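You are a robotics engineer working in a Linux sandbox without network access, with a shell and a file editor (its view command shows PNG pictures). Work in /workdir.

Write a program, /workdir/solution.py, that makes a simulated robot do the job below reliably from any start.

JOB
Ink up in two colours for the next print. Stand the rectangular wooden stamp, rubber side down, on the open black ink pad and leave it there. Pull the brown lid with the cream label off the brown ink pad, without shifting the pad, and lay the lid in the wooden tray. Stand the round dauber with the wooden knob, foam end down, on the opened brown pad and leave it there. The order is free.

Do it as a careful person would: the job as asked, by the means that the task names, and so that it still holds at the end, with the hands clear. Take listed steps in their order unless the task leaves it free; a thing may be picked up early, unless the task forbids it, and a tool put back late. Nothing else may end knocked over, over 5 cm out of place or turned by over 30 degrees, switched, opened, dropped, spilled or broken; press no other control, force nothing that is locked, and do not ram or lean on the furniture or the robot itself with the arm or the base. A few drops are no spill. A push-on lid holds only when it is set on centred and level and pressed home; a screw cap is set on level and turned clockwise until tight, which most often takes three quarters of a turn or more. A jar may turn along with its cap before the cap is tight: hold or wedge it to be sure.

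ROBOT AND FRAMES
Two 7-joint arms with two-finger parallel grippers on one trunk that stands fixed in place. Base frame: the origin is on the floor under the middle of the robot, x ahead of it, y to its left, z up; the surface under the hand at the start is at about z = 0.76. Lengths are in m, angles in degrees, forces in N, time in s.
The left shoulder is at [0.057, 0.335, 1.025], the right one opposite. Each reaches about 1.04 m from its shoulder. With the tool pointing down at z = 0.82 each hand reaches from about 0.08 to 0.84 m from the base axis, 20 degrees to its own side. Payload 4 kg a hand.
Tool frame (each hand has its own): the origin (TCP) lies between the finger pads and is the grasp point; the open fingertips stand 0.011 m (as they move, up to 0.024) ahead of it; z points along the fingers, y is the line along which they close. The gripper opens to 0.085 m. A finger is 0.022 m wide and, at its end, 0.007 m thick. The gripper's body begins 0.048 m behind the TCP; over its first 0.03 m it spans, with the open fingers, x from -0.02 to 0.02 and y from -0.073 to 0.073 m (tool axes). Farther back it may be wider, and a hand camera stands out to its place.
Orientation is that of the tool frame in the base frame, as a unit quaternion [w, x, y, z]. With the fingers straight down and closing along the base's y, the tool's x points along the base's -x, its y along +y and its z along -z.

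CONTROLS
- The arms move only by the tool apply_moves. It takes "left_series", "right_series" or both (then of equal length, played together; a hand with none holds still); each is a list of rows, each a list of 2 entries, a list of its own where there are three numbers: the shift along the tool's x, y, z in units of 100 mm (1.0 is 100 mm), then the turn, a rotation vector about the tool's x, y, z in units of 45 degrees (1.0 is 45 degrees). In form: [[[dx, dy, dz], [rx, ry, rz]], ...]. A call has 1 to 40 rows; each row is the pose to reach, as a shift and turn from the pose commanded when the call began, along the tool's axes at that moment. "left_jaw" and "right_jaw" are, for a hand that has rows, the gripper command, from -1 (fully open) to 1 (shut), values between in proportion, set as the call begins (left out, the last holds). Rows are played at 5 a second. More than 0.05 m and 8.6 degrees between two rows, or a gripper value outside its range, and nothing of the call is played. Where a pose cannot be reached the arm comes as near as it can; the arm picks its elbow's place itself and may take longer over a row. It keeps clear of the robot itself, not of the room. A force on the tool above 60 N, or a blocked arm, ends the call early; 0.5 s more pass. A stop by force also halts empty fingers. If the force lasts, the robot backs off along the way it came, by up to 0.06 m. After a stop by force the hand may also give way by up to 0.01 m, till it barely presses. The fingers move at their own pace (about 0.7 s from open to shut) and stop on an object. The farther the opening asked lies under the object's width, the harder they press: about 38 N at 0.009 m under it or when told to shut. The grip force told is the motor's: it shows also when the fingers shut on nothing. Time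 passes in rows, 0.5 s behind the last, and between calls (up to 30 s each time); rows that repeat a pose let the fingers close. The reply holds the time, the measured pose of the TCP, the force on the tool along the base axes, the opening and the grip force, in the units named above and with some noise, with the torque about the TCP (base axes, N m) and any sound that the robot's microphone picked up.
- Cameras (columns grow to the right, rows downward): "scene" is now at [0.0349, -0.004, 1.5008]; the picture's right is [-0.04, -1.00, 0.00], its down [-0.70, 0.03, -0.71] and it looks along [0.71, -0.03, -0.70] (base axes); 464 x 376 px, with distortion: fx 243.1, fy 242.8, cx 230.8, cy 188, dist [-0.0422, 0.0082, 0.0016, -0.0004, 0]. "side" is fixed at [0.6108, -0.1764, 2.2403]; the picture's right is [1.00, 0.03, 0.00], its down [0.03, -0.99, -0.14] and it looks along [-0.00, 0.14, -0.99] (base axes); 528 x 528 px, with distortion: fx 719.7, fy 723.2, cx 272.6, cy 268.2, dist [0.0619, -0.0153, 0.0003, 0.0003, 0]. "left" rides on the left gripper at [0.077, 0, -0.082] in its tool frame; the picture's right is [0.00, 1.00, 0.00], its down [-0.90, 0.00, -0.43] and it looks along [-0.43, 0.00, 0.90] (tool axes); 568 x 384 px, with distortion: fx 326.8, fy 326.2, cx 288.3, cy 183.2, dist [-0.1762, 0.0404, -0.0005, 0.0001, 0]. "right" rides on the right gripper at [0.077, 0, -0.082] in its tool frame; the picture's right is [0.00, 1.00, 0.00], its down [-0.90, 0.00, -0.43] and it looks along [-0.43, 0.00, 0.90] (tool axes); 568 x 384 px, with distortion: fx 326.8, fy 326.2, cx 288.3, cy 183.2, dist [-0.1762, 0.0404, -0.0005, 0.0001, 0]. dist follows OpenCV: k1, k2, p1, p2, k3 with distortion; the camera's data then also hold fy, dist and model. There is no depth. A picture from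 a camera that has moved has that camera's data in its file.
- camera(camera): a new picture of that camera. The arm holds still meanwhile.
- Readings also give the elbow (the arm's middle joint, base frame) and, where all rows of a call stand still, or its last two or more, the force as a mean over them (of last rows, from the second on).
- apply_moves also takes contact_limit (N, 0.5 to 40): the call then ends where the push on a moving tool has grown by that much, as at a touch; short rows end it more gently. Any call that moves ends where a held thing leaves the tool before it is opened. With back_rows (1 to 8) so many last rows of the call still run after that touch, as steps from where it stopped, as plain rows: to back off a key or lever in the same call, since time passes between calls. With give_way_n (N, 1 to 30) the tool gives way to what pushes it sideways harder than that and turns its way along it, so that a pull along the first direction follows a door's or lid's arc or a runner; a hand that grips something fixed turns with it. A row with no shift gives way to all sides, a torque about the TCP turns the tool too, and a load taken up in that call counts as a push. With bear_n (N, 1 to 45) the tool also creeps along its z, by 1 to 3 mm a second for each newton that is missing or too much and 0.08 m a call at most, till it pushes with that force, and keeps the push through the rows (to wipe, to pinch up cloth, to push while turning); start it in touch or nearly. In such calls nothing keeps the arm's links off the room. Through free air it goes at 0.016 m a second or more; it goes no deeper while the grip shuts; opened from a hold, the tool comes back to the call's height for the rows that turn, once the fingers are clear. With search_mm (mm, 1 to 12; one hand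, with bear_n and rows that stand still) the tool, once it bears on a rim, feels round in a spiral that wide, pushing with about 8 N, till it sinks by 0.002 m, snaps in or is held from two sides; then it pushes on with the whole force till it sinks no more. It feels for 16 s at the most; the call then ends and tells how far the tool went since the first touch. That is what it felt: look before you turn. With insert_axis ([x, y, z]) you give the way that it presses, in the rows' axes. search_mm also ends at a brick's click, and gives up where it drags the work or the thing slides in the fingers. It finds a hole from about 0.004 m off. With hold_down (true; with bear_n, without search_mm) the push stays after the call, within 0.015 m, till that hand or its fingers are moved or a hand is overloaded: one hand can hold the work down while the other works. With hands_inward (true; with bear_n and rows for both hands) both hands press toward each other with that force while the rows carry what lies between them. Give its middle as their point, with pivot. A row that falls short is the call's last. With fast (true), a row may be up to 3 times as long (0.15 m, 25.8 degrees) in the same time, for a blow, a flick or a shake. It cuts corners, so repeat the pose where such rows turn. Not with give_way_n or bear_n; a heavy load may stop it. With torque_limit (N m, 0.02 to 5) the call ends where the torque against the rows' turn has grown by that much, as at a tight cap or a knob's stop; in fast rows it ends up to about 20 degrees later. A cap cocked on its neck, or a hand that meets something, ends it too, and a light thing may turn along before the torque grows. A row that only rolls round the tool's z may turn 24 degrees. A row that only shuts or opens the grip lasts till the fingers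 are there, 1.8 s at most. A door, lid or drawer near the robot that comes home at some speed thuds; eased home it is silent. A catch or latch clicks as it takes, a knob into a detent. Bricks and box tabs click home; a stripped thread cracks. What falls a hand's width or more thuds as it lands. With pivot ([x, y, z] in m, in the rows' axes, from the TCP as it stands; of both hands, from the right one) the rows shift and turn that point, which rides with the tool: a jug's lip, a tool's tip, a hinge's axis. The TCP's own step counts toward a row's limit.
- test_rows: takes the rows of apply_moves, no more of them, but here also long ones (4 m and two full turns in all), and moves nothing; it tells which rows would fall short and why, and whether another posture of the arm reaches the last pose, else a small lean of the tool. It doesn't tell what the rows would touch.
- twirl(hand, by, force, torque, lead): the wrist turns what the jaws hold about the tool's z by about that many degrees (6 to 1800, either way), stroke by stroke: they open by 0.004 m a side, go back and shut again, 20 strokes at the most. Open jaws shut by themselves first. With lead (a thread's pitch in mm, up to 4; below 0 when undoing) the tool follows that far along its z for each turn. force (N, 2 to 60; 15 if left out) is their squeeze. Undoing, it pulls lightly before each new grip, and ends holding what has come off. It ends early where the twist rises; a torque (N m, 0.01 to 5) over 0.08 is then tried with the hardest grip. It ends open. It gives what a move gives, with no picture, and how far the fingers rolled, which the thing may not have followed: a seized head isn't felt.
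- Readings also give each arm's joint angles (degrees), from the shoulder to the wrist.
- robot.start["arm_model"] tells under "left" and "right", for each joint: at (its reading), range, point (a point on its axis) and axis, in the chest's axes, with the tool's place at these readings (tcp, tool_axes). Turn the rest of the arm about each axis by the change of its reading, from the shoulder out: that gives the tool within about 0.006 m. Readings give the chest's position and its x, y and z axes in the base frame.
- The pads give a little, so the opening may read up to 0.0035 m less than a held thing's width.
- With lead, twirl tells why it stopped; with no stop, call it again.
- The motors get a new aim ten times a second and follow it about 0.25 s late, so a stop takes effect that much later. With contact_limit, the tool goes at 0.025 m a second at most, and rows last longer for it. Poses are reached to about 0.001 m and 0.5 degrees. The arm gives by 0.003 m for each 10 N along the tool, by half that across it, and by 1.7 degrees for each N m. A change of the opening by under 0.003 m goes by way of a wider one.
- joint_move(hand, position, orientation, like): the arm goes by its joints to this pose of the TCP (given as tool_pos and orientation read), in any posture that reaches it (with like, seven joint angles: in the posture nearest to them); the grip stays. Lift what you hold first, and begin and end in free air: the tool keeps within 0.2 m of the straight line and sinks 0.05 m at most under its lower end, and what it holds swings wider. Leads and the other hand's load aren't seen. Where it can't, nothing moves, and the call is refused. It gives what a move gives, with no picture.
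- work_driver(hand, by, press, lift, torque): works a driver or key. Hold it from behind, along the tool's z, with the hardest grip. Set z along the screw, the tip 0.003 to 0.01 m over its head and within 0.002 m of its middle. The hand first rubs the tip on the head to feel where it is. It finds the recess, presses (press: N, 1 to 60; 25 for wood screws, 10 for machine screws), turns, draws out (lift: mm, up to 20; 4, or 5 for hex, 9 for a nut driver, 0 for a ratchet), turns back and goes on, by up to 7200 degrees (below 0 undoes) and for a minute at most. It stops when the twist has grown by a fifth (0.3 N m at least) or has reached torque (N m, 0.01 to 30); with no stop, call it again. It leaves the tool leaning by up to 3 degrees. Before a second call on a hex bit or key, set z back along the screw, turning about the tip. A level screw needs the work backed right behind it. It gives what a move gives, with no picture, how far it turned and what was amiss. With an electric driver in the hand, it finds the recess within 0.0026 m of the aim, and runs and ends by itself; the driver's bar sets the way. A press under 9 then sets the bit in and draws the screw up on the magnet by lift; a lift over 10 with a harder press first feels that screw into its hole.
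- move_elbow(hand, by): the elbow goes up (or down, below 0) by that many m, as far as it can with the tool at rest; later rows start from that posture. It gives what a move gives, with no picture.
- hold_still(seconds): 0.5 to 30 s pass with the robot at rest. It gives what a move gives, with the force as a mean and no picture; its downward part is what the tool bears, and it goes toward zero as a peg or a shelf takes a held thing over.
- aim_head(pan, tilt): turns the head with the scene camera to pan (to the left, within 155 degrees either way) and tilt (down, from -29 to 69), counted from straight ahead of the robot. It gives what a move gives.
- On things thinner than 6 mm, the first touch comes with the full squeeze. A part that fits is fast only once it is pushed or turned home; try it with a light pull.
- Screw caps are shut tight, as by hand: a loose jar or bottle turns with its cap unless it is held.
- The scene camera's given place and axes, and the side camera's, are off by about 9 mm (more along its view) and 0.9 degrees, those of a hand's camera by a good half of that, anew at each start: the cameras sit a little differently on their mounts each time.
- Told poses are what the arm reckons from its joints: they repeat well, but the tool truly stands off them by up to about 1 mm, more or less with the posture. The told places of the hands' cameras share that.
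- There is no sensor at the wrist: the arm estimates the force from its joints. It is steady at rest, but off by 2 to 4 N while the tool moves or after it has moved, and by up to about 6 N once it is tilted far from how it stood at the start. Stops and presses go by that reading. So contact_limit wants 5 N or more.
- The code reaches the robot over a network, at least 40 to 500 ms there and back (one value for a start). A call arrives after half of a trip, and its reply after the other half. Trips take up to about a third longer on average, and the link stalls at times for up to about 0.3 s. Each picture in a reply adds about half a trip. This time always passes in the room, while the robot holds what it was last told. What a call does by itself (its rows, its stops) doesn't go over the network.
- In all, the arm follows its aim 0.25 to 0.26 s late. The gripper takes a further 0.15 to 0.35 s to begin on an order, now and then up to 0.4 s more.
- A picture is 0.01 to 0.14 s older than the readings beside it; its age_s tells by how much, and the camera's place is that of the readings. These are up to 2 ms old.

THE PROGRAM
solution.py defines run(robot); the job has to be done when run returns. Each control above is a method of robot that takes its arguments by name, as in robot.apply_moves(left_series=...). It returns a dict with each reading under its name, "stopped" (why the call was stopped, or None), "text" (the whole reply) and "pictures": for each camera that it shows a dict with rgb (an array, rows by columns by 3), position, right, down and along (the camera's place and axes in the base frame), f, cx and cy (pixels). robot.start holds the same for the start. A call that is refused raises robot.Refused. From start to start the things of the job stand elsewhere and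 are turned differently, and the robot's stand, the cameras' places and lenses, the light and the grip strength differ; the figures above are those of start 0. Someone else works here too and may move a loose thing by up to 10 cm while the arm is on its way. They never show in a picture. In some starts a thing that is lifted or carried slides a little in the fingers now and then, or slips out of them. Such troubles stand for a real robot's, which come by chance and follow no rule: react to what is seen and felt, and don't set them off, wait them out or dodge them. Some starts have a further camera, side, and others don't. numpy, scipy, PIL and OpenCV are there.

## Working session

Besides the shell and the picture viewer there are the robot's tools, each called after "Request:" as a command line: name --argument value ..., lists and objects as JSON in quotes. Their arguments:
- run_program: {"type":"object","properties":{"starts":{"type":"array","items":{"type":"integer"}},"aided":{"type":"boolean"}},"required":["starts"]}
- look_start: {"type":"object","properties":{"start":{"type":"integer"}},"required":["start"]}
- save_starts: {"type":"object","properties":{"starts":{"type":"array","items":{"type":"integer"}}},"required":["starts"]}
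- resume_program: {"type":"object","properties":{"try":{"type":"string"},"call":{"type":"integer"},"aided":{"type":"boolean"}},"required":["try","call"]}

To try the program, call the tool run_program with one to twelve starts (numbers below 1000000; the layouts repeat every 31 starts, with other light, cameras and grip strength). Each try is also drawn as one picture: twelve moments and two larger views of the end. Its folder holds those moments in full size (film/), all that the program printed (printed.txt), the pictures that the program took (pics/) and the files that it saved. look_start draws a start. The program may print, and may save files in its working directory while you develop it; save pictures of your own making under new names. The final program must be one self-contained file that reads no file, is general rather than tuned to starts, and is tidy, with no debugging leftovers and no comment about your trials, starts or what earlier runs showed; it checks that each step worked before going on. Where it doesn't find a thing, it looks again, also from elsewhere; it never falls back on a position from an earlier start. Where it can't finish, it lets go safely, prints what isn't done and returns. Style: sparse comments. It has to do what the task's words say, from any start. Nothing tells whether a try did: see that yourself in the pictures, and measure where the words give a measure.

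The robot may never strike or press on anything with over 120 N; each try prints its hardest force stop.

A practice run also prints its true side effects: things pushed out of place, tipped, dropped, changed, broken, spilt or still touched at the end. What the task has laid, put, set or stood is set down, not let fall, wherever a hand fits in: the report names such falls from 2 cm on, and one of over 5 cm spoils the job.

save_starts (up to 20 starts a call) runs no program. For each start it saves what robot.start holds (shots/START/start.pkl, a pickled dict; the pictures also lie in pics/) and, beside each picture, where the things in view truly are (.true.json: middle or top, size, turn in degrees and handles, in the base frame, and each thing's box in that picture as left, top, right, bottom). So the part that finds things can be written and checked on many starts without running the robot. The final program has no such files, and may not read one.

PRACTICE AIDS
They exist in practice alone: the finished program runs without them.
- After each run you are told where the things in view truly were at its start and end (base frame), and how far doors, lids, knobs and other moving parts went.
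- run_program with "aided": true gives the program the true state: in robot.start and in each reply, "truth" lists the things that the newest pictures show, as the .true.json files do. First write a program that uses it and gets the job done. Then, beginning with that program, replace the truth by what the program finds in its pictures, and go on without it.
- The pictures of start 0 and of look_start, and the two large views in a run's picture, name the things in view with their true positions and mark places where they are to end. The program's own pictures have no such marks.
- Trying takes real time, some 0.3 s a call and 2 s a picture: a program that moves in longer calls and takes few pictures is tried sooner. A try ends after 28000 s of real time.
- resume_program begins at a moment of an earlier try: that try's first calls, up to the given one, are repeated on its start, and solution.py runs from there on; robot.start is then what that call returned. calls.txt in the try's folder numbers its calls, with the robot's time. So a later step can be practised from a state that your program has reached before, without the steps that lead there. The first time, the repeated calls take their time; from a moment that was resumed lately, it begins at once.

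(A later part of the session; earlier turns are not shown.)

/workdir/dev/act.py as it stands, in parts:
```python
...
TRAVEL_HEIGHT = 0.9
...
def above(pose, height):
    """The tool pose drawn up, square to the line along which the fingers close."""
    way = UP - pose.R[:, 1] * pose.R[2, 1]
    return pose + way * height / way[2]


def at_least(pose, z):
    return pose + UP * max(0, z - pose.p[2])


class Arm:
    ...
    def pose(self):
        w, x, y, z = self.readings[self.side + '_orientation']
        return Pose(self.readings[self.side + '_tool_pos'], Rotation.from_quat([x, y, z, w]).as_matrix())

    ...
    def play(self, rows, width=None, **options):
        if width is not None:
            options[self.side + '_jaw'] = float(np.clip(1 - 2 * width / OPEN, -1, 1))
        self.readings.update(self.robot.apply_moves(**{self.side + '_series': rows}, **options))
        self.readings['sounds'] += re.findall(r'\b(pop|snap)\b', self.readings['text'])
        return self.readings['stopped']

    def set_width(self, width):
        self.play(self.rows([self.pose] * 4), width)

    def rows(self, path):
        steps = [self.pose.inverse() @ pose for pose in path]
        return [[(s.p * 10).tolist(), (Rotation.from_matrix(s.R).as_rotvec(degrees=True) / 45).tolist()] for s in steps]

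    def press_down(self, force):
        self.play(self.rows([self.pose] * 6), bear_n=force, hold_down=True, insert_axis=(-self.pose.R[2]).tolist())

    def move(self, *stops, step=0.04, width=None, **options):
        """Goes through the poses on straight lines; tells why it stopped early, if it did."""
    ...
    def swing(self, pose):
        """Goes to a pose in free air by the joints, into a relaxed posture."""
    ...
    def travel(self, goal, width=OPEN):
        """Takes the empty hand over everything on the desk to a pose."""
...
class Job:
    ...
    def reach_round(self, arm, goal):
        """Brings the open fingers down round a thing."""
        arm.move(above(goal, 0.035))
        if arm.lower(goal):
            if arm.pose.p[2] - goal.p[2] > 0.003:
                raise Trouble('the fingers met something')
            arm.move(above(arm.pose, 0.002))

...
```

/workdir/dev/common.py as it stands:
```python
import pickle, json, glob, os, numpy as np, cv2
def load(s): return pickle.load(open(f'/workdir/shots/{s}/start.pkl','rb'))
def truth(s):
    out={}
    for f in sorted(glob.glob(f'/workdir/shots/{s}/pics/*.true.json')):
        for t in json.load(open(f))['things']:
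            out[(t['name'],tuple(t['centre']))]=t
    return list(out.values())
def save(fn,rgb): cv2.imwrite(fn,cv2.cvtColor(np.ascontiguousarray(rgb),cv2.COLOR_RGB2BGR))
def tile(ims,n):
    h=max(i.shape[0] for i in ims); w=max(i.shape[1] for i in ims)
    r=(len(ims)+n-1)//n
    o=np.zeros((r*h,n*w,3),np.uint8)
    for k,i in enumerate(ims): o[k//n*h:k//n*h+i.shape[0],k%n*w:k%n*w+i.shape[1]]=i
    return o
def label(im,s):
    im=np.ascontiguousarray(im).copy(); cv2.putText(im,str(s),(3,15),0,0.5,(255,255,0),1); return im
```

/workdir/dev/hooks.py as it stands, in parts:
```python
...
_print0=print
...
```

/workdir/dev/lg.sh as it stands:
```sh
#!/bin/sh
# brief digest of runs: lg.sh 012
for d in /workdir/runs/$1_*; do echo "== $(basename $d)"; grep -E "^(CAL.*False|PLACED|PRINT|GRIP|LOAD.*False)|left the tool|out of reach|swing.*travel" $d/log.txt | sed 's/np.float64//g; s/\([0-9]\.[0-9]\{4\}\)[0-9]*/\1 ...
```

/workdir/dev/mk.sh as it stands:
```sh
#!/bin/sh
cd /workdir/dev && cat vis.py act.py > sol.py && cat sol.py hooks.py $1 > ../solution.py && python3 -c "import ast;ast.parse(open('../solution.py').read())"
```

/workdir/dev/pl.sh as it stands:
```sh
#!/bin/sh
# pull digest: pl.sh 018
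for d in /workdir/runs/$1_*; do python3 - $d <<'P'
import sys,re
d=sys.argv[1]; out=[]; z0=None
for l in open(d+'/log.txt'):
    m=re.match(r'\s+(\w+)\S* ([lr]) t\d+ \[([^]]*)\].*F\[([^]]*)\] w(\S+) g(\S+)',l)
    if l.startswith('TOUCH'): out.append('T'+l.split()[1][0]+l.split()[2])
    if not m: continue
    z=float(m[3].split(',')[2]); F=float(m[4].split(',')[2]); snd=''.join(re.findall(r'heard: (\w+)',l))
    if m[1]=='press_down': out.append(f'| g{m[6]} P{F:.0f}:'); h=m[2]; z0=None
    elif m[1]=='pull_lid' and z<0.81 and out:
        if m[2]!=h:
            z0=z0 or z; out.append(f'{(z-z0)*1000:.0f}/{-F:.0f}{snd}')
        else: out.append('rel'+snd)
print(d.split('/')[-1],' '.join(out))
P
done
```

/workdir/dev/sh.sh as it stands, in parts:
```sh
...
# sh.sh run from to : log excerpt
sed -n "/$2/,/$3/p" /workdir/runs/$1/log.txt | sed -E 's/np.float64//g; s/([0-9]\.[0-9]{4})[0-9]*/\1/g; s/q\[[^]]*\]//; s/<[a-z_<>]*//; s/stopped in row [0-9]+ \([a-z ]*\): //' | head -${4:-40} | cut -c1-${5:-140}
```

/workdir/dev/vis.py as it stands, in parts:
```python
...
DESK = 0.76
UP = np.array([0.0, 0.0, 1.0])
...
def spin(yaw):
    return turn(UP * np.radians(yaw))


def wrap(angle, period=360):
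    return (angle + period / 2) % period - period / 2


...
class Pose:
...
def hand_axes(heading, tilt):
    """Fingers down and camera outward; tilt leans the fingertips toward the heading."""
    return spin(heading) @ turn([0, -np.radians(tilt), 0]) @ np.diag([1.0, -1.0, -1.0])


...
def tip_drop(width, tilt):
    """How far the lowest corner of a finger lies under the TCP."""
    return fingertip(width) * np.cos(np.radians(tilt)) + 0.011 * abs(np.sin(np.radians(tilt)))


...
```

Request:
run_program --starts '[14,16,17,21,22,23,25,26]'

```text
start 14: the program ran to its end; ended at 300 s after 164 calls; force stops 0; side effects: none; picture: runs/018_start14/film.png
truly, at the start (base frame, m): wooden stamp middle [0.765, 0.183, 0.776], turned -90.0 degrees; black ink pad middle [0.809, -0.009, 0.771], turned -74.0 degrees; sepia ink pad middle [0.54, 0.0, 0.768], turned 0.0 degrees; tray for finished cards middle [0.478, 0.334, 0.772], turned -77.0 degrees; ink dauber middle [0.402, -0.261, 0.795], turned 158.0 degrees; ink pad lid middle [0.54, 0.0, 0.775], turned 0.0 degrees; pink ledger card middle [0.766, 0.183, 0.763], turned -82.0 degrees; square acrylic block middle [0.702, -0.022, 0.77], turned -77.0 degrees; scrap paper sheet middle [0.806, 0.222, 0.763], its own corners [[0.672, 0.369, 0.763], [0.715, 0.046, 0.763], [0.939, 0.076, 0.763], [0.896, 0.399, 0.763]], 100% lying open; long lettering stamp middle [0.702, -0.022, 0.764], turned 103.0 degrees; white tag middle [0.69, -0.46, 0.76], turned -96.0 degrees; ink pad lid middle [0.764, -0.128, 0.766], turned -4.0 degrees
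truly, at the end (base frame, m): wooden stamp middle [0.809, -0.008, 0.792], turned -73.0 degrees; black ink pad middle [0.809, -0.01, 0.771], turned -74.0 degrees; sepia ink pad middle [0.539, 0.001, 0.768], turned 1.0 degrees; tray for finished cards middle [0.478, 0.334, 0.772], turned -77.0 degrees; ink dauber middle [0.538, -0.001, 0.812], turned 172.0 degrees; ink pad lid middle [0.478, 0.333, 0.771], turned 13.0 degrees; white tag middle [0.69, -0.46, 0.76], turned -96.0 degrees; heat tool cord middle [0.612, -0.646, 0.765]; kraft backing card middle [0.685, -0.6, 0.76], turned -86.0 degrees; heat tool switch middle [0.81, -0.471, 0.82], slid to 0.0 (shut 0.0, open 0.012); heat tool middle [0.81, -0.458, 0.788], turned -90.0 degrees
truly, parts that move: heat tool switch slides from 0 (shut) to 12 (open) mm: 0 at the start, 0 to 0 on the way, 0 at the end
stamp: the stamp slipped out of the fingers
All three steps are done.

start 16: the program ran to its end; ended at 270 s after 151 calls; force stops 0; side effects: none; picture: runs/018_start16/film.png
truly, at the start (base frame, m): wooden stamp middle [0.715, 0.183, 0.776], turned -90.0 degrees; black ink pad middle [0.759, -0.009, 0.771], turned -74.0 degrees; sepia ink pad middle [0.49, 0.0, 0.768], turned 0.0 degrees; tray for finished cards middle [0.499, 0.389, 0.772], turned 161.0 degrees; ink dauber middle [0.441, -0.132, 0.795], turned -19.0 degrees; ink pad lid middle [0.49, 0.0, 0.775], turned 0.0 degrees; pink ledger card middle [0.716, 0.183, 0.763], turned -82.0 degrees; ink pad lid middle [0.714, -0.128, 0.766], turned -4.0 degrees; square acrylic block middle [0.652, -0.022, 0.77], turned -77.0 degrees; scrap paper sheet middle [0.756, 0.222, 0.763], its own corners [[0.622, 0.369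, 0.763], [0.665, 0.046, 0.763], [0.889, 0.076, 0.763], [0.846, 0.399, 0.763]], 100% lying open; long lettering stamp middle [0.652, -0.022, 0.764], turned 103.0 degrees; white tag middle [0.64, -0.46, 0.76], turned -96.0 degrees; long acrylic block middle [0.82, -0.25, 0.765], turned -6.0 degrees; heat tool middle [0.76, -0.458, 0.788], turned -90.0 degrees; craft mat middle [0.849, 0.216, 0.761], turned -90.0 degrees
truly, at the end (base frame, m): wooden stamp middle [0.759, -0.01, 0.792], turned -74.0 degrees; black ink pad middle [0.759, -0.009, 0.771], turned -74.0 degrees; sepia ink pad middle [0.489, 0.003, 0.768], turned 0.0 degrees; tray for finished cards middle [0.499, 0.389, 0.772], turned 161.0 degrees; ink dauber middle [0.489, 0.002, 0.812], turned -4.0 degrees; ink pad lid middle [0.499, 0.387, 0.771], turned -20.0 degrees; white tag middle [0.64, -0.46, 0.76], turned -96.0 degrees; heat tool cord middle [0.562, -0.646, 0.765]; kraft backing card middle [0.635, -0.6, 0.76], turned -86.0 degrees; heat tool middle [0.76, -0.458, 0.788], turned -90.0 degrees; pink ledger card middle [0.715, 0.183, 0.763], turned -82.0 degrees; scrap paper sheet middle [0.756, 0.222, 0.763], its own corners [[0.622, 0.369, 0.763], [0.665, 0.046, 0.763], [0.889, 0.076, 0.763], [0.846, 0.399, 0.763]], 100% lying open; heat tool plug middle [0.795, -0.673, 0.835], turned 180.0 degrees
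All three steps are done.

start 17: the program ran to its end; ended at 793 s after 431 calls; force stops 0; side effects: none; picture: runs/018_start17/film.png
truly, at the start (base frame, m): wooden stamp middle [0.715, 0.183, 0.776], turned -90.0 degrees; black ink pad middle [0.759, -0.009, 0.771], turned -74.0 degrees; sepia ink pad middle [0.49, 0.0, 0.768], turned 0.0 degrees; tray for finished cards middle [0.474, 0.177, 0.772], turned 131.0 degrees; ink dauber middle [0.541, -0.289, 0.795], turned 87.0 degrees; ink pad lid middle [0.49, 0.0, 0.775], turned 0.0 degrees; ink pad lid middle [0.714, -0.128, 0.766], turned -4.0 degrees; square acrylic block middle [0.652, -0.022, 0.77], turned -77.0 degrees; white tag middle [0.64, -0.46, 0.76], turned -96.0 degrees; long lettering stamp middle [0.652, -0.022, 0.764], turned 103.0 degrees; heat tool switch middle [0.76, -0.471, 0.82], slid to 0.0 (shut 0.0, open 0.012); manila tag middle [0.635, 0.955, 0.76], turned -82.0 degrees; long acrylic block middle [0.82, -0.25, 0.765], turned -6.0 degrees; heat tool middle [0.76, -0.458, 0.788], turned -90.0 degrees
truly, at the end (base frame, m): wooden stamp middle [0.759, -0.01, 0.792], turned -74.0 degrees; black ink pad middle [0.76, -0.009, 0.771], turned -74.0 degrees; sepia ink pad middle [0.498, 0.004, 0.768], turned -4.0 degrees; tray for finished cards middle [0.474, 0.181, 0.772], turned 131.0 degrees; ink dauber middle [0.497, 0.004, 0.812], turned 113.0 degrees; white tag middle [0.64, -0.46, 0.76], turned -96.0 degrees; ink pad lid middle [0.474, 0.179, 0.771], turned -50.0 degrees; heat tool switch middle [0.76, -0.471, 0.82], slid to 0.0 (shut 0.0, open 0.012); heat tool cord middle [0.562, -0.646, 0.765]; kraft backing card middle [0.635, -0.6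, 0.76], turned -86.0 degrees; heat tool middle [0.76, -0.458, 0.788], turned -90.0 degrees; pink ledger card middle [0.716, 0.185, 0.763], turned -82.0 degrees; scrap paper sheet middle [0.756, 0.222, 0.763], its own corners [[0.622, 0.369, 0.763], [0.665, 0.046, 0.763], [0.889, 0.076, 0.763], [0.846, 0.399, 0.763]], 100% lying open; heat tool plug middle [0.795, -0.673, 0.835], turned 180.0 degrees
truly, parts that move: heat tool switch slides from 0 (shut) to 12 (open) mm: 0 at the start, 0 to 0 on the way, 0 at the end
lid: the tray is not where it was
lid: the lid did not come free
lid: the lid did not come free
lid: the lid did not come free
lid: the lid did not come free
lid: the lid did not come free
lid: the lid did not come free
All three steps are done.

start 21: the program ran to its end; ended at 285 s after 156 calls; force stops 0; side effects: none; picture: runs/018_start21/film.png
truly, at the start (base frame, m): wooden stamp middle [0.715, 0.133, 0.776], turned -90.0 degrees; black ink pad middle [0.759, -0.059, 0.771], turned -74.0 degrees; sepia ink pad middle [0.49, -0.05, 0.768], turned 0.0 degrees; tray for finished cards middle [0.416, 0.248, 0.772], turned -106.0 degrees; ink dauber middle [0.467, -0.215, 0.795], turned -95.0 degrees; ink pad lid middle [0.49, -0.05, 0.775], turned 0.0 degrees; pink ledger card middle [0.715, 0.133, 0.763], turned -82.0 degrees; scrap paper sheet middle [0.755, 0.173, 0.763], its own corners [[0.622, 0.319, 0.763], [0.665, -0.004, 0.763], [0.889, 0.026, 0.763], [0.846, 0.349, 0.763]], 100% lying open; ink pad lid middle [0.714, -0.178, 0.766], turned -4.0 degrees; square acrylic block middle [0.652, -0.071, 0.77], turned -77.0 degrees; long lettering stamp middle [0.652, -0.071, 0.764], turned 103.0 degrees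; white tag middle [0.64, -0.51, 0.76], turned -96.0 degrees; craft mat middle [0.848, 0.166, 0.761], turned -90.0 degrees; long acrylic block middle [0.82, -0.3, 0.765], turned -6.0 degrees; heat tool middle [0.76, -0.508, 0.788], turned -90.0 degrees
truly, at the end (base frame, m): wooden stamp middle [0.759, -0.059, 0.792], turned -74.0 degrees; black ink pad middle [0.76, -0.059, 0.771], turned -74.0 degrees; sepia ink pad middle [0.488, -0.048, 0.768], turned 0.0 degrees; tray for finished cards middle [0.416, 0.248, 0.772], turned -106.0 degrees; ink dauber middle [0.487, -0.048, 0.812], turned -80.0 degrees; ink pad lid middle [0.415, 0.248, 0.771], turned -16.0 degrees; white tag middle [0.64, -0.51, 0.76], turned -96.0 degrees; heat tool switch middle [0.76, -0.521, 0.82], slid to 0.0 (shut 0.0, open 0.012); heat tool middle [0.76, -0.508, 0.788], turned -90.0 degrees; kraft backing card middle [0.635, -0.65, 0.76], turned -86.0 degrees; heat tool cord middle [0.562, -0.696, 0.765]; ink pad lid middle [0.714, -0.178, 0.766], turned -4.0 degrees; No 7 number stamp middle [0.841, 0.428, 0.769], turned -80.0 degrees; long acrylic block middle [0.82, -0.3, 0.765], turned -6.0 degrees; 11 Janvier 1896 date stamp middle [0.844, 0.384, 0.769], turned -80.0 degrees
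truly, parts that move: heat tool switch slides from 0 (shut) to 12 (open) mm: 0 at the start, 0 to 0 on the way, 0 at the end
All three steps are done.

start 22: the program ran to its end; ended at 273 s after 154 calls; force stops 0; side effects: none; picture: runs/018_start22/film.png
truly, at the start (base frame, m): wooden stamp middle [0.765, 0.183, 0.776], turned -90.0 degrees; black ink pad middle [0.809, -0.009, 0.771], turned -74.0 degrees; sepia ink pad middle [0.54, 0.0, 0.768], turned 0.0 degrees; tray for finished cards middle [0.501, 0.206, 0.772], turned 6.0 degrees; ink dauber middle [0.756, -0.224, 0.795], turned -98.0 degrees; ink pad lid middle [0.54, 0.0, 0.775], turned 0.0 degrees; ink pad lid middle [0.764, -0.128, 0.766], turned -4.0 degrees; square acrylic block middle [0.702, -0.022, 0.77], turned -77.0 degrees; long lettering stamp middle [0.702, -0.022, 0.764], turned 103.0 degrees; white tag middle [0.69, -0.46, 0.76], turned -96.0 degrees
truly, at the end (base frame, m): wooden stamp middle [0.809, -0.009, 0.792], turned -73.0 degrees; black ink pad middle [0.81, -0.01, 0.771], turned -73.0 degrees; sepia ink pad middle [0.539, 0.0, 0.768], turned 1.0 degrees; tray for finished cards middle [0.501, 0.206, 0.772], turned 6.0 degrees; ink dauber middle [0.537, -0.001, 0.812], turned -82.0 degrees; ink pad lid middle [0.501, 0.206, 0.771], turned 6.0 degrees; white tag middle [0.69, -0.46, 0.76], turned -96.0 degrees; heat tool cord middle [0.612, -0.646, 0.765]; kraft backing card middle [0.685, -0.6, 0.76], turned -86.0 degrees; heat tool switch middle [0.81, -0.471, 0.82], slid to 0.0 (shut 0.0, open 0.012); heat tool middle [0.81, -0.458, 0.788], turned -90.0 degrees
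truly, parts that move: heat tool switch slides from 0 (shut) to 12 (open) mm: 0 at the start, 0 to 0 on the way, 0 at the end
All three steps are done.

start 23: the program ran to its end; ended at 297 s after 168 calls; force stops 0; side effects: none; picture: runs/018_start23/film.png
truly, at the start (base frame, m): wooden stamp middle [0.766, 0.233, 0.776], turned -90.0 degrees; black ink pad middle [0.809, 0.041, 0.771], turned -74.0 degrees; sepia ink pad middle [0.54, 0.05, 0.768], turned 0.0 degrees; tray for finished cards middle [0.587, 0.484, 0.772], turned -84.0 degrees; ink dauber middle [0.483, -0.246, 0.795], turned -104.0 degrees; ink pad lid middle [0.54, 0.05, 0.775], turned 0.0 degrees; white tag middle [0.69, -0.41, 0.76], turned -96.0 degrees; ink pad lid middle [0.764, -0.078, 0.766], turned -4.0 degrees; square acrylic block middle [0.702, 0.028, 0.77], turned -77.0 degrees; long lettering stamp middle [0.702, 0.028, 0.764], turned 103.0 degrees; heat tool switch middle [0.81, -0.421, 0.82], slid to 0.0 (shut 0.0, open 0.012); pink ledger card middle [0.766, 0.233, 0.763], turned -82.0 degrees; heat tool middle [0.81, -0.408, 0.788], turned -90.0 degrees; long acrylic block middle [0.87, -0.2, 0.765], turned -6.0 degrees; kraft backing card middle [0.685, -0.55, 0.76], turned -86.0 degrees; scrap paper sheet middle [0.806, 0.272, 0.763], its own corners [[0.672, 0.419, 0.763], [0.715, 0.096, 0.763], [0.939, 0.126, 0.763], [0.896, 0.449, 0.763]], 100% lying open
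truly, at the end (base frame, m): wooden stamp middle [0.809, 0.04, 0.792], turned -74.0 degrees; black ink pad middle [0.81, 0.04, 0.771], turned -74.0 degrees; sepia ink pad middle [0.54, 0.051, 0.768], turned 0.0 degrees; tray for finished cards middle [0.587, 0.484, 0.772], turned -84.0 degrees; ink dauber middle [0.538, 0.052, 0.812], turned -59.0 degrees; ink pad lid middle [0.586, 0.484, 0.771], turned 6.0 degrees; white tag middle [0.69, -0.41, 0.76], turned -96.0 degrees; heat tool cord middle [0.612, -0.596, 0.765]; kraft backing card middle [0.685, -0.55, 0.76], turned -86.0 degrees; heat tool switch middle [0.81, -0.421, 0.82], slid to 0.0 (shut 0.0, open 0.012); heat tool middle [0.81, -0.408, 0.788], turned -90.0 degrees; pink ledger card middle [0.764, 0.234, 0.763], turned -82.0 degrees; scrap paper sheet middle [0.806, 0.272, 0.763], its own corners [[0.672, 0.419, 0.763], [0.716, 0.096, 0.763], [0.939, 0.126, 0.763], [0.896, 0.449, 0.763]], 100% lying open
truly, parts that move: heat tool switch slides from 0 (shut) to 12 (open) mm: 0 at the start, 0 to 0 on the way, 0 at the end
dauber: the dauber slipped out of the fingers
All three steps are done.

start 25: the program ran to its end; ended at 287 s after 155 calls; force stops 0; side effects: none; picture: runs/018_start25/film.png
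truly, at the start (base frame, m): wooden stamp middle [0.765, 0.133, 0.776], turned -90.0 degrees; black ink pad middle [0.809, -0.059, 0.771], turned -74.0 degrees; sepia ink pad middle [0.54, -0.05, 0.768], turned 0.0 degrees; tray for finished cards middle [0.484, 0.291, 0.772], turned 137.0 degrees; ink dauber middle [0.396, -0.249, 0.795], turned -126.0 degrees; ink pad lid middle [0.54, -0.05, 0.775], turned 0.0 degrees; square acrylic block middle [0.702, -0.072, 0.77], turned -77.0 degrees; long lettering stamp middle [0.702, -0.072, 0.764], turned 103.0 degrees; ink pad lid middle [0.764, -0.178, 0.766], turned -4.0 degrees; manila tag middle [0.685, 0.905, 0.76], turned -82.0 degrees
truly, at the end (base frame, m): wooden stamp middle [0.808, -0.06, 0.792], turned -74.0 degrees; black ink pad middle [0.809, -0.059, 0.771], turned -74.0 degrees; sepia ink pad middle [0.54, -0.048, 0.768], turned 0.0 degrees; tray for finished cards middle [0.484, 0.291, 0.772], turned 137.0 degrees; ink dauber middle [0.54, -0.048, 0.812], turned -111.0 degrees; ink pad lid middle [0.486, 0.291, 0.771], turned 47.0 degrees; white tag middle [0.69, -0.51, 0.76], turned -96.0 degrees; heat tool cord middle [0.612, -0.696, 0.765]; heat tool switch middle [0.81, -0.521, 0.82], slid to 0.0 (shut 0.0, open 0.012); kraft backing card middle [0.685, -0.65, 0.76], turned -86.0 degrees; heat tool middle [0.81, -0.508, 0.788], turned -90.0 degrees
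truly, parts that move: heat tool switch slides from 0 (shut) to 12 (open) mm: 0 at the start, 0 to 0 on the way, 0 at the end
All three steps are done.

start 26: the program ran to its end; ended at 417 s after 182 calls; force stops 0; side effects: none; picture: runs/018_start26/film.png
truly, at the start (base frame, m): wooden stamp middle [0.815, 0.183, 0.776], turned -90.0 degrees; black ink pad middle [0.859, -0.009, 0.771], turned -74.0 degrees; sepia ink pad middle [0.59, 0.0, 0.768], turned 0.0 degrees; tray for finished cards middle [0.488, 0.324, 0.772], turned -92.0 degrees; ink dauber middle [0.809, -0.3, 0.795], turned 148.0 degrees; white tag middle [0.74, -0.46, 0.76], turned -96.0 degrees; ink pad lid middle [0.59, 0.0, 0.775], turned 0.0 degrees; heat tool switch middle [0.86, -0.471, 0.82], slid to 0.0 (shut 0.0, open 0.012); ink pad lid middle [0.814, -0.128, 0.766], turned -4.0 degrees; heat tool middle [0.86, -0.458, 0.788], turned -90.0 degrees; kraft backing card middle [0.735, -0.6, 0.76], turned -86.0 degrees; heat tool cord middle [0.662, -0.646, 0.765]; square acrylic block middle [0.752, -0.022, 0.77], turned -77.0 degrees; long lettering stamp middle [0.752, -0.022, 0.764], turned 103.0 degrees; pink ledger card middle [0.816, 0.183, 0.763], turned -82.0 degrees; long acrylic block middle [0.92, -0.25, 0.765], turned -6.0 degrees
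truly, at the end (base frame, m): wooden stamp middle [0.858, -0.01, 0.792], turned -74.0 degrees; black ink pad middle [0.859, -0.009, 0.771], turned -73.0 degrees; sepia ink pad middle [0.588, 0.004, 0.768], turned 0.0 degrees; tray for finished cards middle [0.488, 0.324, 0.772], turned -92.0 degrees; ink dauber middle [0.59, 0.001, 0.812], turned 155.0 degrees; ink pad lid middle [0.486, 0.324, 0.771], turned -2.0 degrees; white tag middle [0.74, -0.46, 0.76], turned -96.0 degrees; heat tool cord middle [0.662, -0.646, 0.765]; kraft backing card middle [0.735, -0.6, 0.76], turned -86.0 degrees; heat tool switch middle [0.86, -0.471, 0.82], slid to 0.0 (shut 0.0, open 0.012); heat tool middle [0.86, -0.458, 0.788], turned -90.0 degrees
truly, parts that move: heat tool switch slides from 0 (shut) to 12 (open) mm: 0 at the start, 0 to 0 on the way, 0 at the end
dauber: the dauber slipped out of the fingers
dauber: the dauber slipped out of the fingers
All three steps are done.
```

```bash
cd /workdir/dev; ./pl.sh 018; sed -n '/heard: pop/,/PRINT lid: the lid did/p' ../runs/018_start17/log.txt | sed -E 's/np.float64//g; s/([0-9]\.[0-9]{4})[0-9]*/\1/g; s/q\[[^]]*\]//; s/<[a-z_<>]*//; s/stopped in row [0-9]+ \([a-z ]*\): //' | cut -c1-150 | head -32; grep "GRIP hold" ../runs/018_start17/log.txt; ./lg.sh 018 | sed -n '/start26/,$p'
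```

```text
018_start14 Ts-0.3 | g20.3 P19: 0/4 0/10 0/13pop 1/15 3/19 6/19 rel Tl-1.1 Td2.4
018_start16 Ts-0.0 | g23.4 P19: 0/4 0/10 0/13 0/19pop 3/21 6/21 rel Tl-0.8 Td0.9
018_start17 Ts-0.3 | g24.7 P19: 0/2 0/8 0/13 2/16 5/17pop rel | g20.7 P17: 0/2 0/6 0/11 1/13 4/14 7/15 10/15 12/15 9/5 Tl8.6 | g21.3 P18: 0/2 -0/7 0/12 1/14 4/16 5/16 9/16 12/16 6/12 | g20.8 P18: 0/5 0/12 2/14 4/16 6/17 10/18 14/18 5/7 Tl2.4 | g21.0 P17: 0/7 0/12 1/16 4/16 7/17 9/17 13/16 3/9 | g21.0 P19: 0/4 0/9 0/13 1/15 5/16 8/16 11/16 5/11 | g24.7 P18: 0/3 0/7 0/12 2/15 5/16 8/15 11/17 4/10 | g21.3 P18: 0/3 0/8 0/12 1/15 3/17pop 7/15 rel Tl-0.9 Td2.0
018_start21 Ts0.9 | g19.0 P17: 0/4 0/9 0/14 2/16pop 4/18 7/18 rel Tl-1.3 Td1.0
018_start22 Ts0.1 | g21.0 P19: 0/3 -0/7 0/11pop 1/15 3/17 5/17 rel Tl0.8 Td1.8
018_start23 Ts0.4 | g20.0 P17: 0/5 0/9 0/12pop 2/14 4/17 6/17 rel Tl0.1 Td3.0
018_start25 Ts-0.4 | g25.1 P19: 0/4 0/8 0/13 2/15pop 5/15 rel Tl-1.1 Td1.1
018_start26 Ts0.6 | g26.2 P17: 0/1 0/6 0/10 0/14pop 1/18 3/20 3/20 3/20 5/20 rel Tl-0.3 Td0.1
  pull_lid l t170 [0.4934, 0.0026, 0.7921] y-0 t1 F[4.1, -0.4, -17.0] w0.0692 g39.5   ['heard: pop']
  pull_lid r t172 [0.4597, 0.0007, 0.7841] y1 t60 F[0.6, 1.1, 3.5] w0.0796 g0.2   
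  set_width r t173 [0.4597, 0.0007, 0.7841] y1 t60 F[0.8, 1.4, 2.4] w0.0796 g0.1   
  pull_lid l t174 [0.4947, 0.0009, 0.8176] y-1 t0 F[0.3, 0.2, -0.4] w0.0692 g39.4   
  pull_lid r t177 [0.4103, 0.0002, 0.9346] y0 t60 F[1.2, 0.7, 2.9] w0.0796 g0.0   
  carry l t178 [0.4947, 0.0009, 0.8203] y-1 t0 F[-0.3, -0.1, -0.3] w0.0692 g39.4   
  carry l t180 [0.4691, 0.1804, 0.8196] y-49 t0 F[-0.2, 0.6, 0.7] w0.0692 g39.3   
LOAD 28 lid True [-0.0038, -0.0004, 0.0211] [0.467, 0.1835, 0.7985] y-49.0 l0.3 [1.0]
SPOT 28 tray False [0.4741, 0.176, 0.76] y-49.4 l0.0 [0.0, 0.08, 0.03, 0.27, 0.58, 0.09] target_is_there
  target_is_there l t183 [0.4687, 0.1796, 0.9196] y-49 t0 F[0.1, 1.1, -0.2] w0.0692 g39.7   
SPOT 29 tray False [0.4741, 0.176, 0.76] y-49.4 l0.0 [0.48, 0.48, 0.46, 0.16, 0.03, 0.0] target_is_there
PRINT lid: the tray is not where it was
  carry l t184 [0.4686, 0.1796, 0.9193] y-49 t0 F[-0.1, 1.1, -0.4] w0.0692 g39.3   
  carry l t187 [0.4941, 0.0, 0.82] y-1 t1 F[-1.4, -0.1, 1.1] w0.0692 g39.4   
  lower l t191 [0.4948, -0.0004, 0.7913] y-0 t1 F[-0.7, -0.2, 2.5] w0.0692 g39.7  the force on the tool changed by as much as was asked; the commanded
  set_width l t193 [0.4948, -0.0, 0.7906] y-1 t0 F[0.3, -1.1, 0.0] w0.082 g0.1   
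  let_go l t195 [0.4941, 0.0001, 0.8407] y-1 t0 F[0.0, -0.3, 0.4] w0.082 g0.1   
  set_width l t196 [0.4942, 0.0, 0.8407] y-1 t0 F[-0.1, -0.4, 0.1] w0.0852 g0.0   
  withdraw l t198 [0.4947, -0.0003, 0.9303] y-1 t0 F[-0.2, 0.1, 1.0] w0.0852 g0.1   
  travel l t202 [0.4803, 0.4202, 1.0207] y0 t20 F[0.1, 1.1, 0.6] w0.0852 g0.1   
  swing r t208 [0.48, -0.4201, 1.0201] y0 t20 F[0.4, 2.3, 2.9] w0.0796 g0.1   
  travel l t212 [0.445, 0.0351, 0.8757] y-38 t25 F[-0.3, -0.3, 0.9] w0.0852 g0.1   
SPOT 30 lid True [0.4904, -0.0012, 0.7695] y-2.1 l0.0 [1.0, 1.0] look_close
PLACED lid False [0.1452, -0.1029, 0.0095] y47.4 l0.0
  travel l t214 [0.4105, 0.201, 0.966] y-21 t25 F[-1.1, -0.4, 0.8] w0.0852 g0.0   
SPOT 31 tray True [0.4739, 0.1764, 0.76] y-49.5 l0.0 [0.99] look_close
  travel l t218 [0.4789, 0.4202, 1.0202] y-0 t20 F[-1.0, 0.8, 1.5] w0.0852 g0.0   
  hold_pad r t219 [0.48, -0.42, 1.02] y0 t20 F[0.3, 2.1, 3.3] w0.0796 g0.1   
  swing r t225 [0.4471, 0.0003, 0.9295] y-2 t60 F[1.0, 0.4, 3.3] w0.0796 g0.1   
  hold_pad r t226 [0.4528, -0.0001, 0.8386] y-2 t60 F[1.5, 1.4, 4.1] w0.0796 g0.0   
SPOT 32 lid True [0.4915, -0.0014, 0.77] y-2.1 l0.0 [1.0, 1.0] confirm
  reach_round r t228 [0.4738, -0.0008, 0.8154] y-2 t60 F[0.9, 0.4, 4.8] w0.0796 g0.1   
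GRIP hold right [-0.031, 0.0, 0.0194] y0.0 l120.0 [0.068, 0.079, 0.451]
GRIP hold right [-0.018, 0.0, 0.0194] y0.0 l120.0 [0.068, 0.079, 1.757]
GRIP hold right [-0.018, 0.0, 0.0194] y0.0 l120.0 [0.068, 0.079, 1.907]
GRIP hold right [-0.025, 0.0, 0.0194] y0.0 l120.0 [0.068, 0.079, 2.026]
GRIP hold right [-0.025, 0.0, 0.0194] y0.0 l120.0 [0.068, 0.079, 2.253]
GRIP hold right [-0.025, 0.0, 0.0194] y0.0 l120.0 [0.068, 0.079, 2.673]
GRIP hold right [-0.025, 0.0, 0.0194] y0.0 l120.0 [0.068, 0.079, 2.148]
GRIP hold right [-0.025, 0.0, 0.0194] y0.0 l120.0 [0.068, 0.079, 1.905]
== 018_start26
PLACED stamp False [-0.2063, 0.0282, 0.0011] y-16.2 l0.0
GRIP stamp left [0.0, 0.0, 0.0308] y90.0 l130.0 [0.065, 0.085, 1.167]
PLACED stamp True [0.0006, -0.0008, 0.018] y0.1 l0.0
PLACED lid False [0.3201, 0.1138, 0.0088] y91.7 l0.0
GRIP hold right [-0.025, 0.0, 0.0194] y0.0 l120.0 [0.068, 0.079, 0.138]
GRIP lid left [0.009, 0.0, 0.0195] y0.0 l180.0 [0.068, 0.079, 0.124]
PLACED lid True [-0.0001, -0.0012, 0.0052] y90.5 l0.0
PLACED dauber False [0.2197, -0.2995, 0.0] y0.1 l0.0
GRIP dauber right [0.0, 0.0, 0.052] y0.0 l170.0 [0.025, 0.055, 0.333]
  carry<target_is_there<deliver r t304 [0.7005, -0.1872, 0.8438] y12 t11 F[0.3, 1.3, -0.9] w0.0 g19.8 q[9, 50, -7, 68, 7, 52, -4] stopped in row 9 (ri
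PRINT dauber: the dauber slipped out of the fingers
PLACED dauber False [0.1634, -0.2585, 0.017] y-29.5 l94.0
GRIP dauber right [-0.0123, 0.0, 0.0674] y-180.0 l146.0 [0.025, 0.05, 0.0]
  carry<set_down<deliver r t340 [0.6953, -0.2211, 0.8646] y-29 t60 F[-1.6, -1.9, -3.4] w0.0 g22.1 q[68, 68, 64, 104, -13, 3, -61] stopped in row 8 (ri
PRINT dauber: the dauber slipped out of the fingers
PLACED dauber False [0.1362, -0.2468, 0.017] y-36.4 l94.0
GRIP dauber right [-0.0123, 0.0, 0.0674] y-180.0 l146.0 [0.025, 0.05, 0.0]
PLACED dauber True [0.003, -0.003, 0.017] y-0.6 l0.0
PRINT All three steps are done.
```

```bash
cd /workdir/dev; cat > x4.py <<'E'

VARIANTS=[(-0.025,20,18),(-0.025,20,30),(-0.025,12,25),(-0.025,8,20),(-0.025,40,35),(-0.012,12,25),(-0.012,20,30),(-0.037,12,25)]
def run(robot):
    job=Job(robot); L,R=job.arms
    for arm in job.arms:
        arm.move(at_least(arm.pose, TRAVEL_HEIGHT + 0.05)); arm.swing(arm.rest)
    def tr(cam='right'):
        T=robot.camera(camera=cam)['truth']; return {t['name']:t for t in T if t['centre'][0]<0.63}
    first=True
    for HOLD_X,SQ,PRESS in VARIANTS:
        g0=tr('scene' if first else 'right'); p0=np.array(g0['sepia ink pad']['centre']); out=[]
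        def st():
            g=tr(); r=L.readings; d=(np.array(g['sepia ink pad']['centre'])-p0)*1000
            out.append(f"F{-r['left_ft_force'][2]:.0f}/R{r['right_ft_force'][2]:.0f} h{(R.pose.p[2]-hold.p[2])*1000:.0f} d{d[0]:.0f},{d[1]:.0f},{d[2]:.0f} t{g['sepia ink pad']['tilt']} g{(g['ink pad lid']['centre'][2]-g['sepia ink pad']['centre'][2])*1000:.0f}"+(' POP' if 'pop' in r['text'] else '')+(' SNAP' if 'snap' in r['text'] else ''))
        pad=Pose(np.append(p0[:2],DESK),spin(wrap(g0['sepia ink pad']['yaw'],180)))
        hold=pad@Pose((HOLD_X,0,0.0013+tip_drop(0.067,60)),hand_axes(0,60))
        pull=pad@Pose((HOLD_X+0.034,0,0.0104+tip_drop(0.067,0)),hand_axes(0,0))
        if first: R.swing(hold+UP*0.15)
        first=False
        R.move(above(hold,0.04),width=0.079); job.reach_round(R,hold); R.set_width(0.066); R.set_width(0)
        if R.squeeze>1.2*SQ: R.set_width(R.width-0.009*SQ/R.squeeze)
        L.travel(above(pull,0.06),0.079); job.reach_round(L,pull); L.set_width(0)
        R.press_down(PRESS); start=L.pose; sq=R.squeeze; st(); n=0
        for k in range(12):
            L.play(L.rows([L.pose+UP*0.003]*2)); n+= n>0 or 'pop' in L.readings['text']
            if k>1: st()
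            if n>2 or L.pose.p[2]-start.p[2]>0.01: break
        R.move(R.pose+UP*0.009,step=0.003,width=0.079); R.set_width(0.079); st()
        _print0((HOLD_X,sq,PRESS),' | '.join(out))
        R.move(above(hold,0.015)-np.array([0.03,0,0]))
        g=tr(); t=g['sepia ink pad']['centre']; l=g['ink pad lid']['centre']
        goal=start+np.array([t[0]-l[0],t[1]-l[1],0])+(L.pose.p-start.p)*(1,1,0)
        L.move(goal+UP*0.008); L.move(goal-UP*0.012,step=0.002,contact_limit=20); g=tr(); _print0('  seat',L.readings['sounds'][-1:],g['ink pad lid']['centre'],g['sepia ink pad']['centre'],g['sepia ink pad']['yaw'])
        L.move(L.pose+UP*0.004,width=0.08); L.set_width(0.08); L.move(L.pose+UP*0.08)
E
./mk.sh x4.py; python3 rp.py 2 1.0 018_start17:28,29
```

```text
(no output)
```

Request:
run_program --starts '[17]' --aided true

```text
start 17: the program crashed; ended at 311 s after 250 calls; force stops 0; side effects: sepia pad is still touched; sepia pad/cap is still touched; card tray is still touched; picture: runs/019_start17/film.png
truly, at the start (base frame, m): wooden stamp middle [0.715, 0.183, 0.776], turned -90.0 degrees; black ink pad middle [0.759, -0.009, 0.771], turned -74.0 degrees; sepia ink pad middle [0.49, 0.0, 0.768], turned 0.0 degrees; tray for finished cards middle [0.474, 0.177, 0.772], turned 131.0 degrees; ink dauber middle [0.541, -0.289, 0.795], turned 87.0 degrees; ink pad lid middle [0.49, 0.0, 0.775], turned 0.0 degrees; ink pad lid middle [0.714, -0.128, 0.766], turned -4.0 degrees; square acrylic block middle [0.652, -0.022, 0.77], turned -77.0 degrees; white tag middle [0.64, -0.46, 0.76], turned -96.0 degrees; long lettering stamp middle [0.652, -0.022, 0.764], turned 103.0 degrees; heat tool switch middle [0.76, -0.471, 0.82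], slid to 0.0 (shut 0.0, open 0.012); manila tag middle [0.635, 0.955, 0.76], turned -82.0 degrees; long acrylic block middle [0.82, -0.25, 0.765], turned -6.0 degrees; heat tool middle [0.76, -0.458, 0.788], turned -90.0 degrees
truly, at the end (base frame, m): wooden stamp middle [0.715, 0.183, 0.776], turned -90.0 degrees; black ink pad middle [0.759, -0.009, 0.771], turned -74.0 degrees; sepia ink pad middle [0.492, 0.009, 0.768], turned 2.0 degrees; tray for finished cards middle [0.475, 0.181, 0.772], turned 132.0 degrees; ink dauber middle [0.541, -0.289, 0.795], turned 87.0 degrees; ink pad lid middle [0.492, 0.009, 0.775], turned 2.0 degrees; square acrylic block middle [0.652, -0.022, 0.77], turned -77.0 degrees; long lettering stamp middle [0.652, -0.022, 0.764], turned 103.0 degrees; ink pad lid middle [0.714, -0.128, 0.766], turned -4.0 degrees; pink ledger card middle [0.716, 0.183, 0.763], turned -82.0 degrees; scrap paper sheet middle [0.756, 0.222, 0.763], its own corners [[0.622, 0.369, 0.763], [0.665, 0.046, 0.763], [0.889, 0.076, 0.763], [0.846, 0.399, 0.763]], 100% lying open; small monogram stamp middle [0.828, -0.049, 0.764], turned -106.0 degrees; grey pear stamp middle [0.84, -0.095, 0.765], turned -90.0 degrees; postcard lettering stamp middle [0.871, 0.003, 0.764], turned -165.0 degrees; grey key stamp middle [0.876, -0.106, 0.764], turned -90.0 degrees; pink label stamp middle [0.897, -0.046, 0.765], turned 147.0 degrees
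truly, parts that move: heat tool switch slides from 0 (shut) to 12 (open) mm: 0 at the start, 0 to 0 on the way, 0 at the end
(-0.025, 20.9, 18) F-2/R18 h-1 d1,0,0 t0 g7 | F13/R18 h-1 d0,1,0 t0 g7 POP | F16/R19 h-0 d0,2,2 t0 g6 SNAP | F18/R19 h2 d0,2,4 t0 g6 | F-0/R4 h2 d-1,1,0 t0 g21
  seat ['snap'] [0.489, 0.001, 0.775] [0.489, 0.001, 0.769] 1.0
(-0.025, 21.5, 30) F-1/R28 h-1 d1,0,0 t0 g7 | F14/R30 h-2 d1,1,1 t0 g6 | F15/R31 h-2 d1,1,0 t0 g9 POP | F16/R31 h-2 d1,1,0 t0 g12 | F16/R30 h-2 d1,2,0 t0 g15 | F-1/R11 h-3 d1,2,0 t0 g24
  seat ['snap'] [0.49, 0.002, 0.775] [0.49, 0.002, 0.769] 1.0
(-0.025, 14.0, 25) F-1/R28 h-2 d0,0,1 t0 g6 | F8/R23 h-2 d0,1,0 t0 g10 POP | F12/R24 h-2 d0,1,0 t0 g14 | F13/R24 h-2 d0,1,0 t0 g17 | F-0/R6 h-3 d0,1,0 t0 g21
  seat ['snap'] [0.491, 0.004, 0.775] [0.491, 0.004, 0.768] 1.0
(-0.025, 6.5, 20) F-1/R21 h-2 d1,0,1 t0 g6 | F4/R21 h-2 d1,1,0 t0 g15 | F4/R18 h-2 d1,1,0 t0 g17 | F-0/R5 h-2 d1,1,0 t0 g18
  seat ['snap'] [0.491, 0.004, 0.775] [0.491, 0.004, 0.768] 1.0
(-0.025, 38.1, 35) F-1/R34 h-1 d1,0,0 t0 g6 | F14/R34 h-1 d2,2,0 t0 g7 | F19/R34 h-1 d1,3,1 t0 g6 | F22/R34 h-0 d1,3,1 t0 g6 | F25/R34 h-0 d1,4,1 t0 g7 POP | F29/R36 h-0 d0,5,1 t0 g8 | F30/R35 h-0 d0,5,1 t0 g9 | F-1/R12 h-3 d-1,5,0 t0 g30
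  seat ['pop'] [0.489, 0.005, 0.778] [0.49, 0.005, 0.768] 4.0
(-0.012, 14.0, 25) F-0/R26 h-1 d1,0,0 t0 g8 | F10/R25 h-1 d1,0,0 t0 g11 | F11/R27 h-1 d1,1,1 t0 g11 | F13/R25 h-2 d1,1,1 t0 g13 | F13/R26 h-2 d1,1,0 t0 g15 | F13/R26 h-2 d1,1,0 t0 g18 | F-1/R7 h-3 d1,1,0 t0 g25
  seat ['snap'] [0.49, 0.008, 0.775] [0.49, 0.008, 0.769] 2.0
(-0.012, 21.7, 30) F-1/R29 h-1 d0,0,0 t0 g7 | F14/R29 h-2 d0,1,1 t0 g6 | F15/R32 h-2 d0,1,0 t0 g9 POP | F18/R31 h-2 d0,1,1 t0 g9 | F17/R31 h-2 d0,1,1 t0 g11 | F-0/R10 h-3 d0,1,0 t0 g23
  seat ['snap'] [0.491, 0.009, 0.775] [0.491, 0.009, 0.769] 2.0
Traceback (most recent call last):
  File "solution.py", line 1282, in run
    L.travel(above(pull,0.06),0.079); job.reach_round(L,pull); L.set_width(0)
                                      ~~~~~~~~~~~~~~~^^^^^^^^
  File "solution.py", line 928, in reach_round
    raise Trouble('the fingers met something')
<run_path>.Trouble: the fingers met something
```

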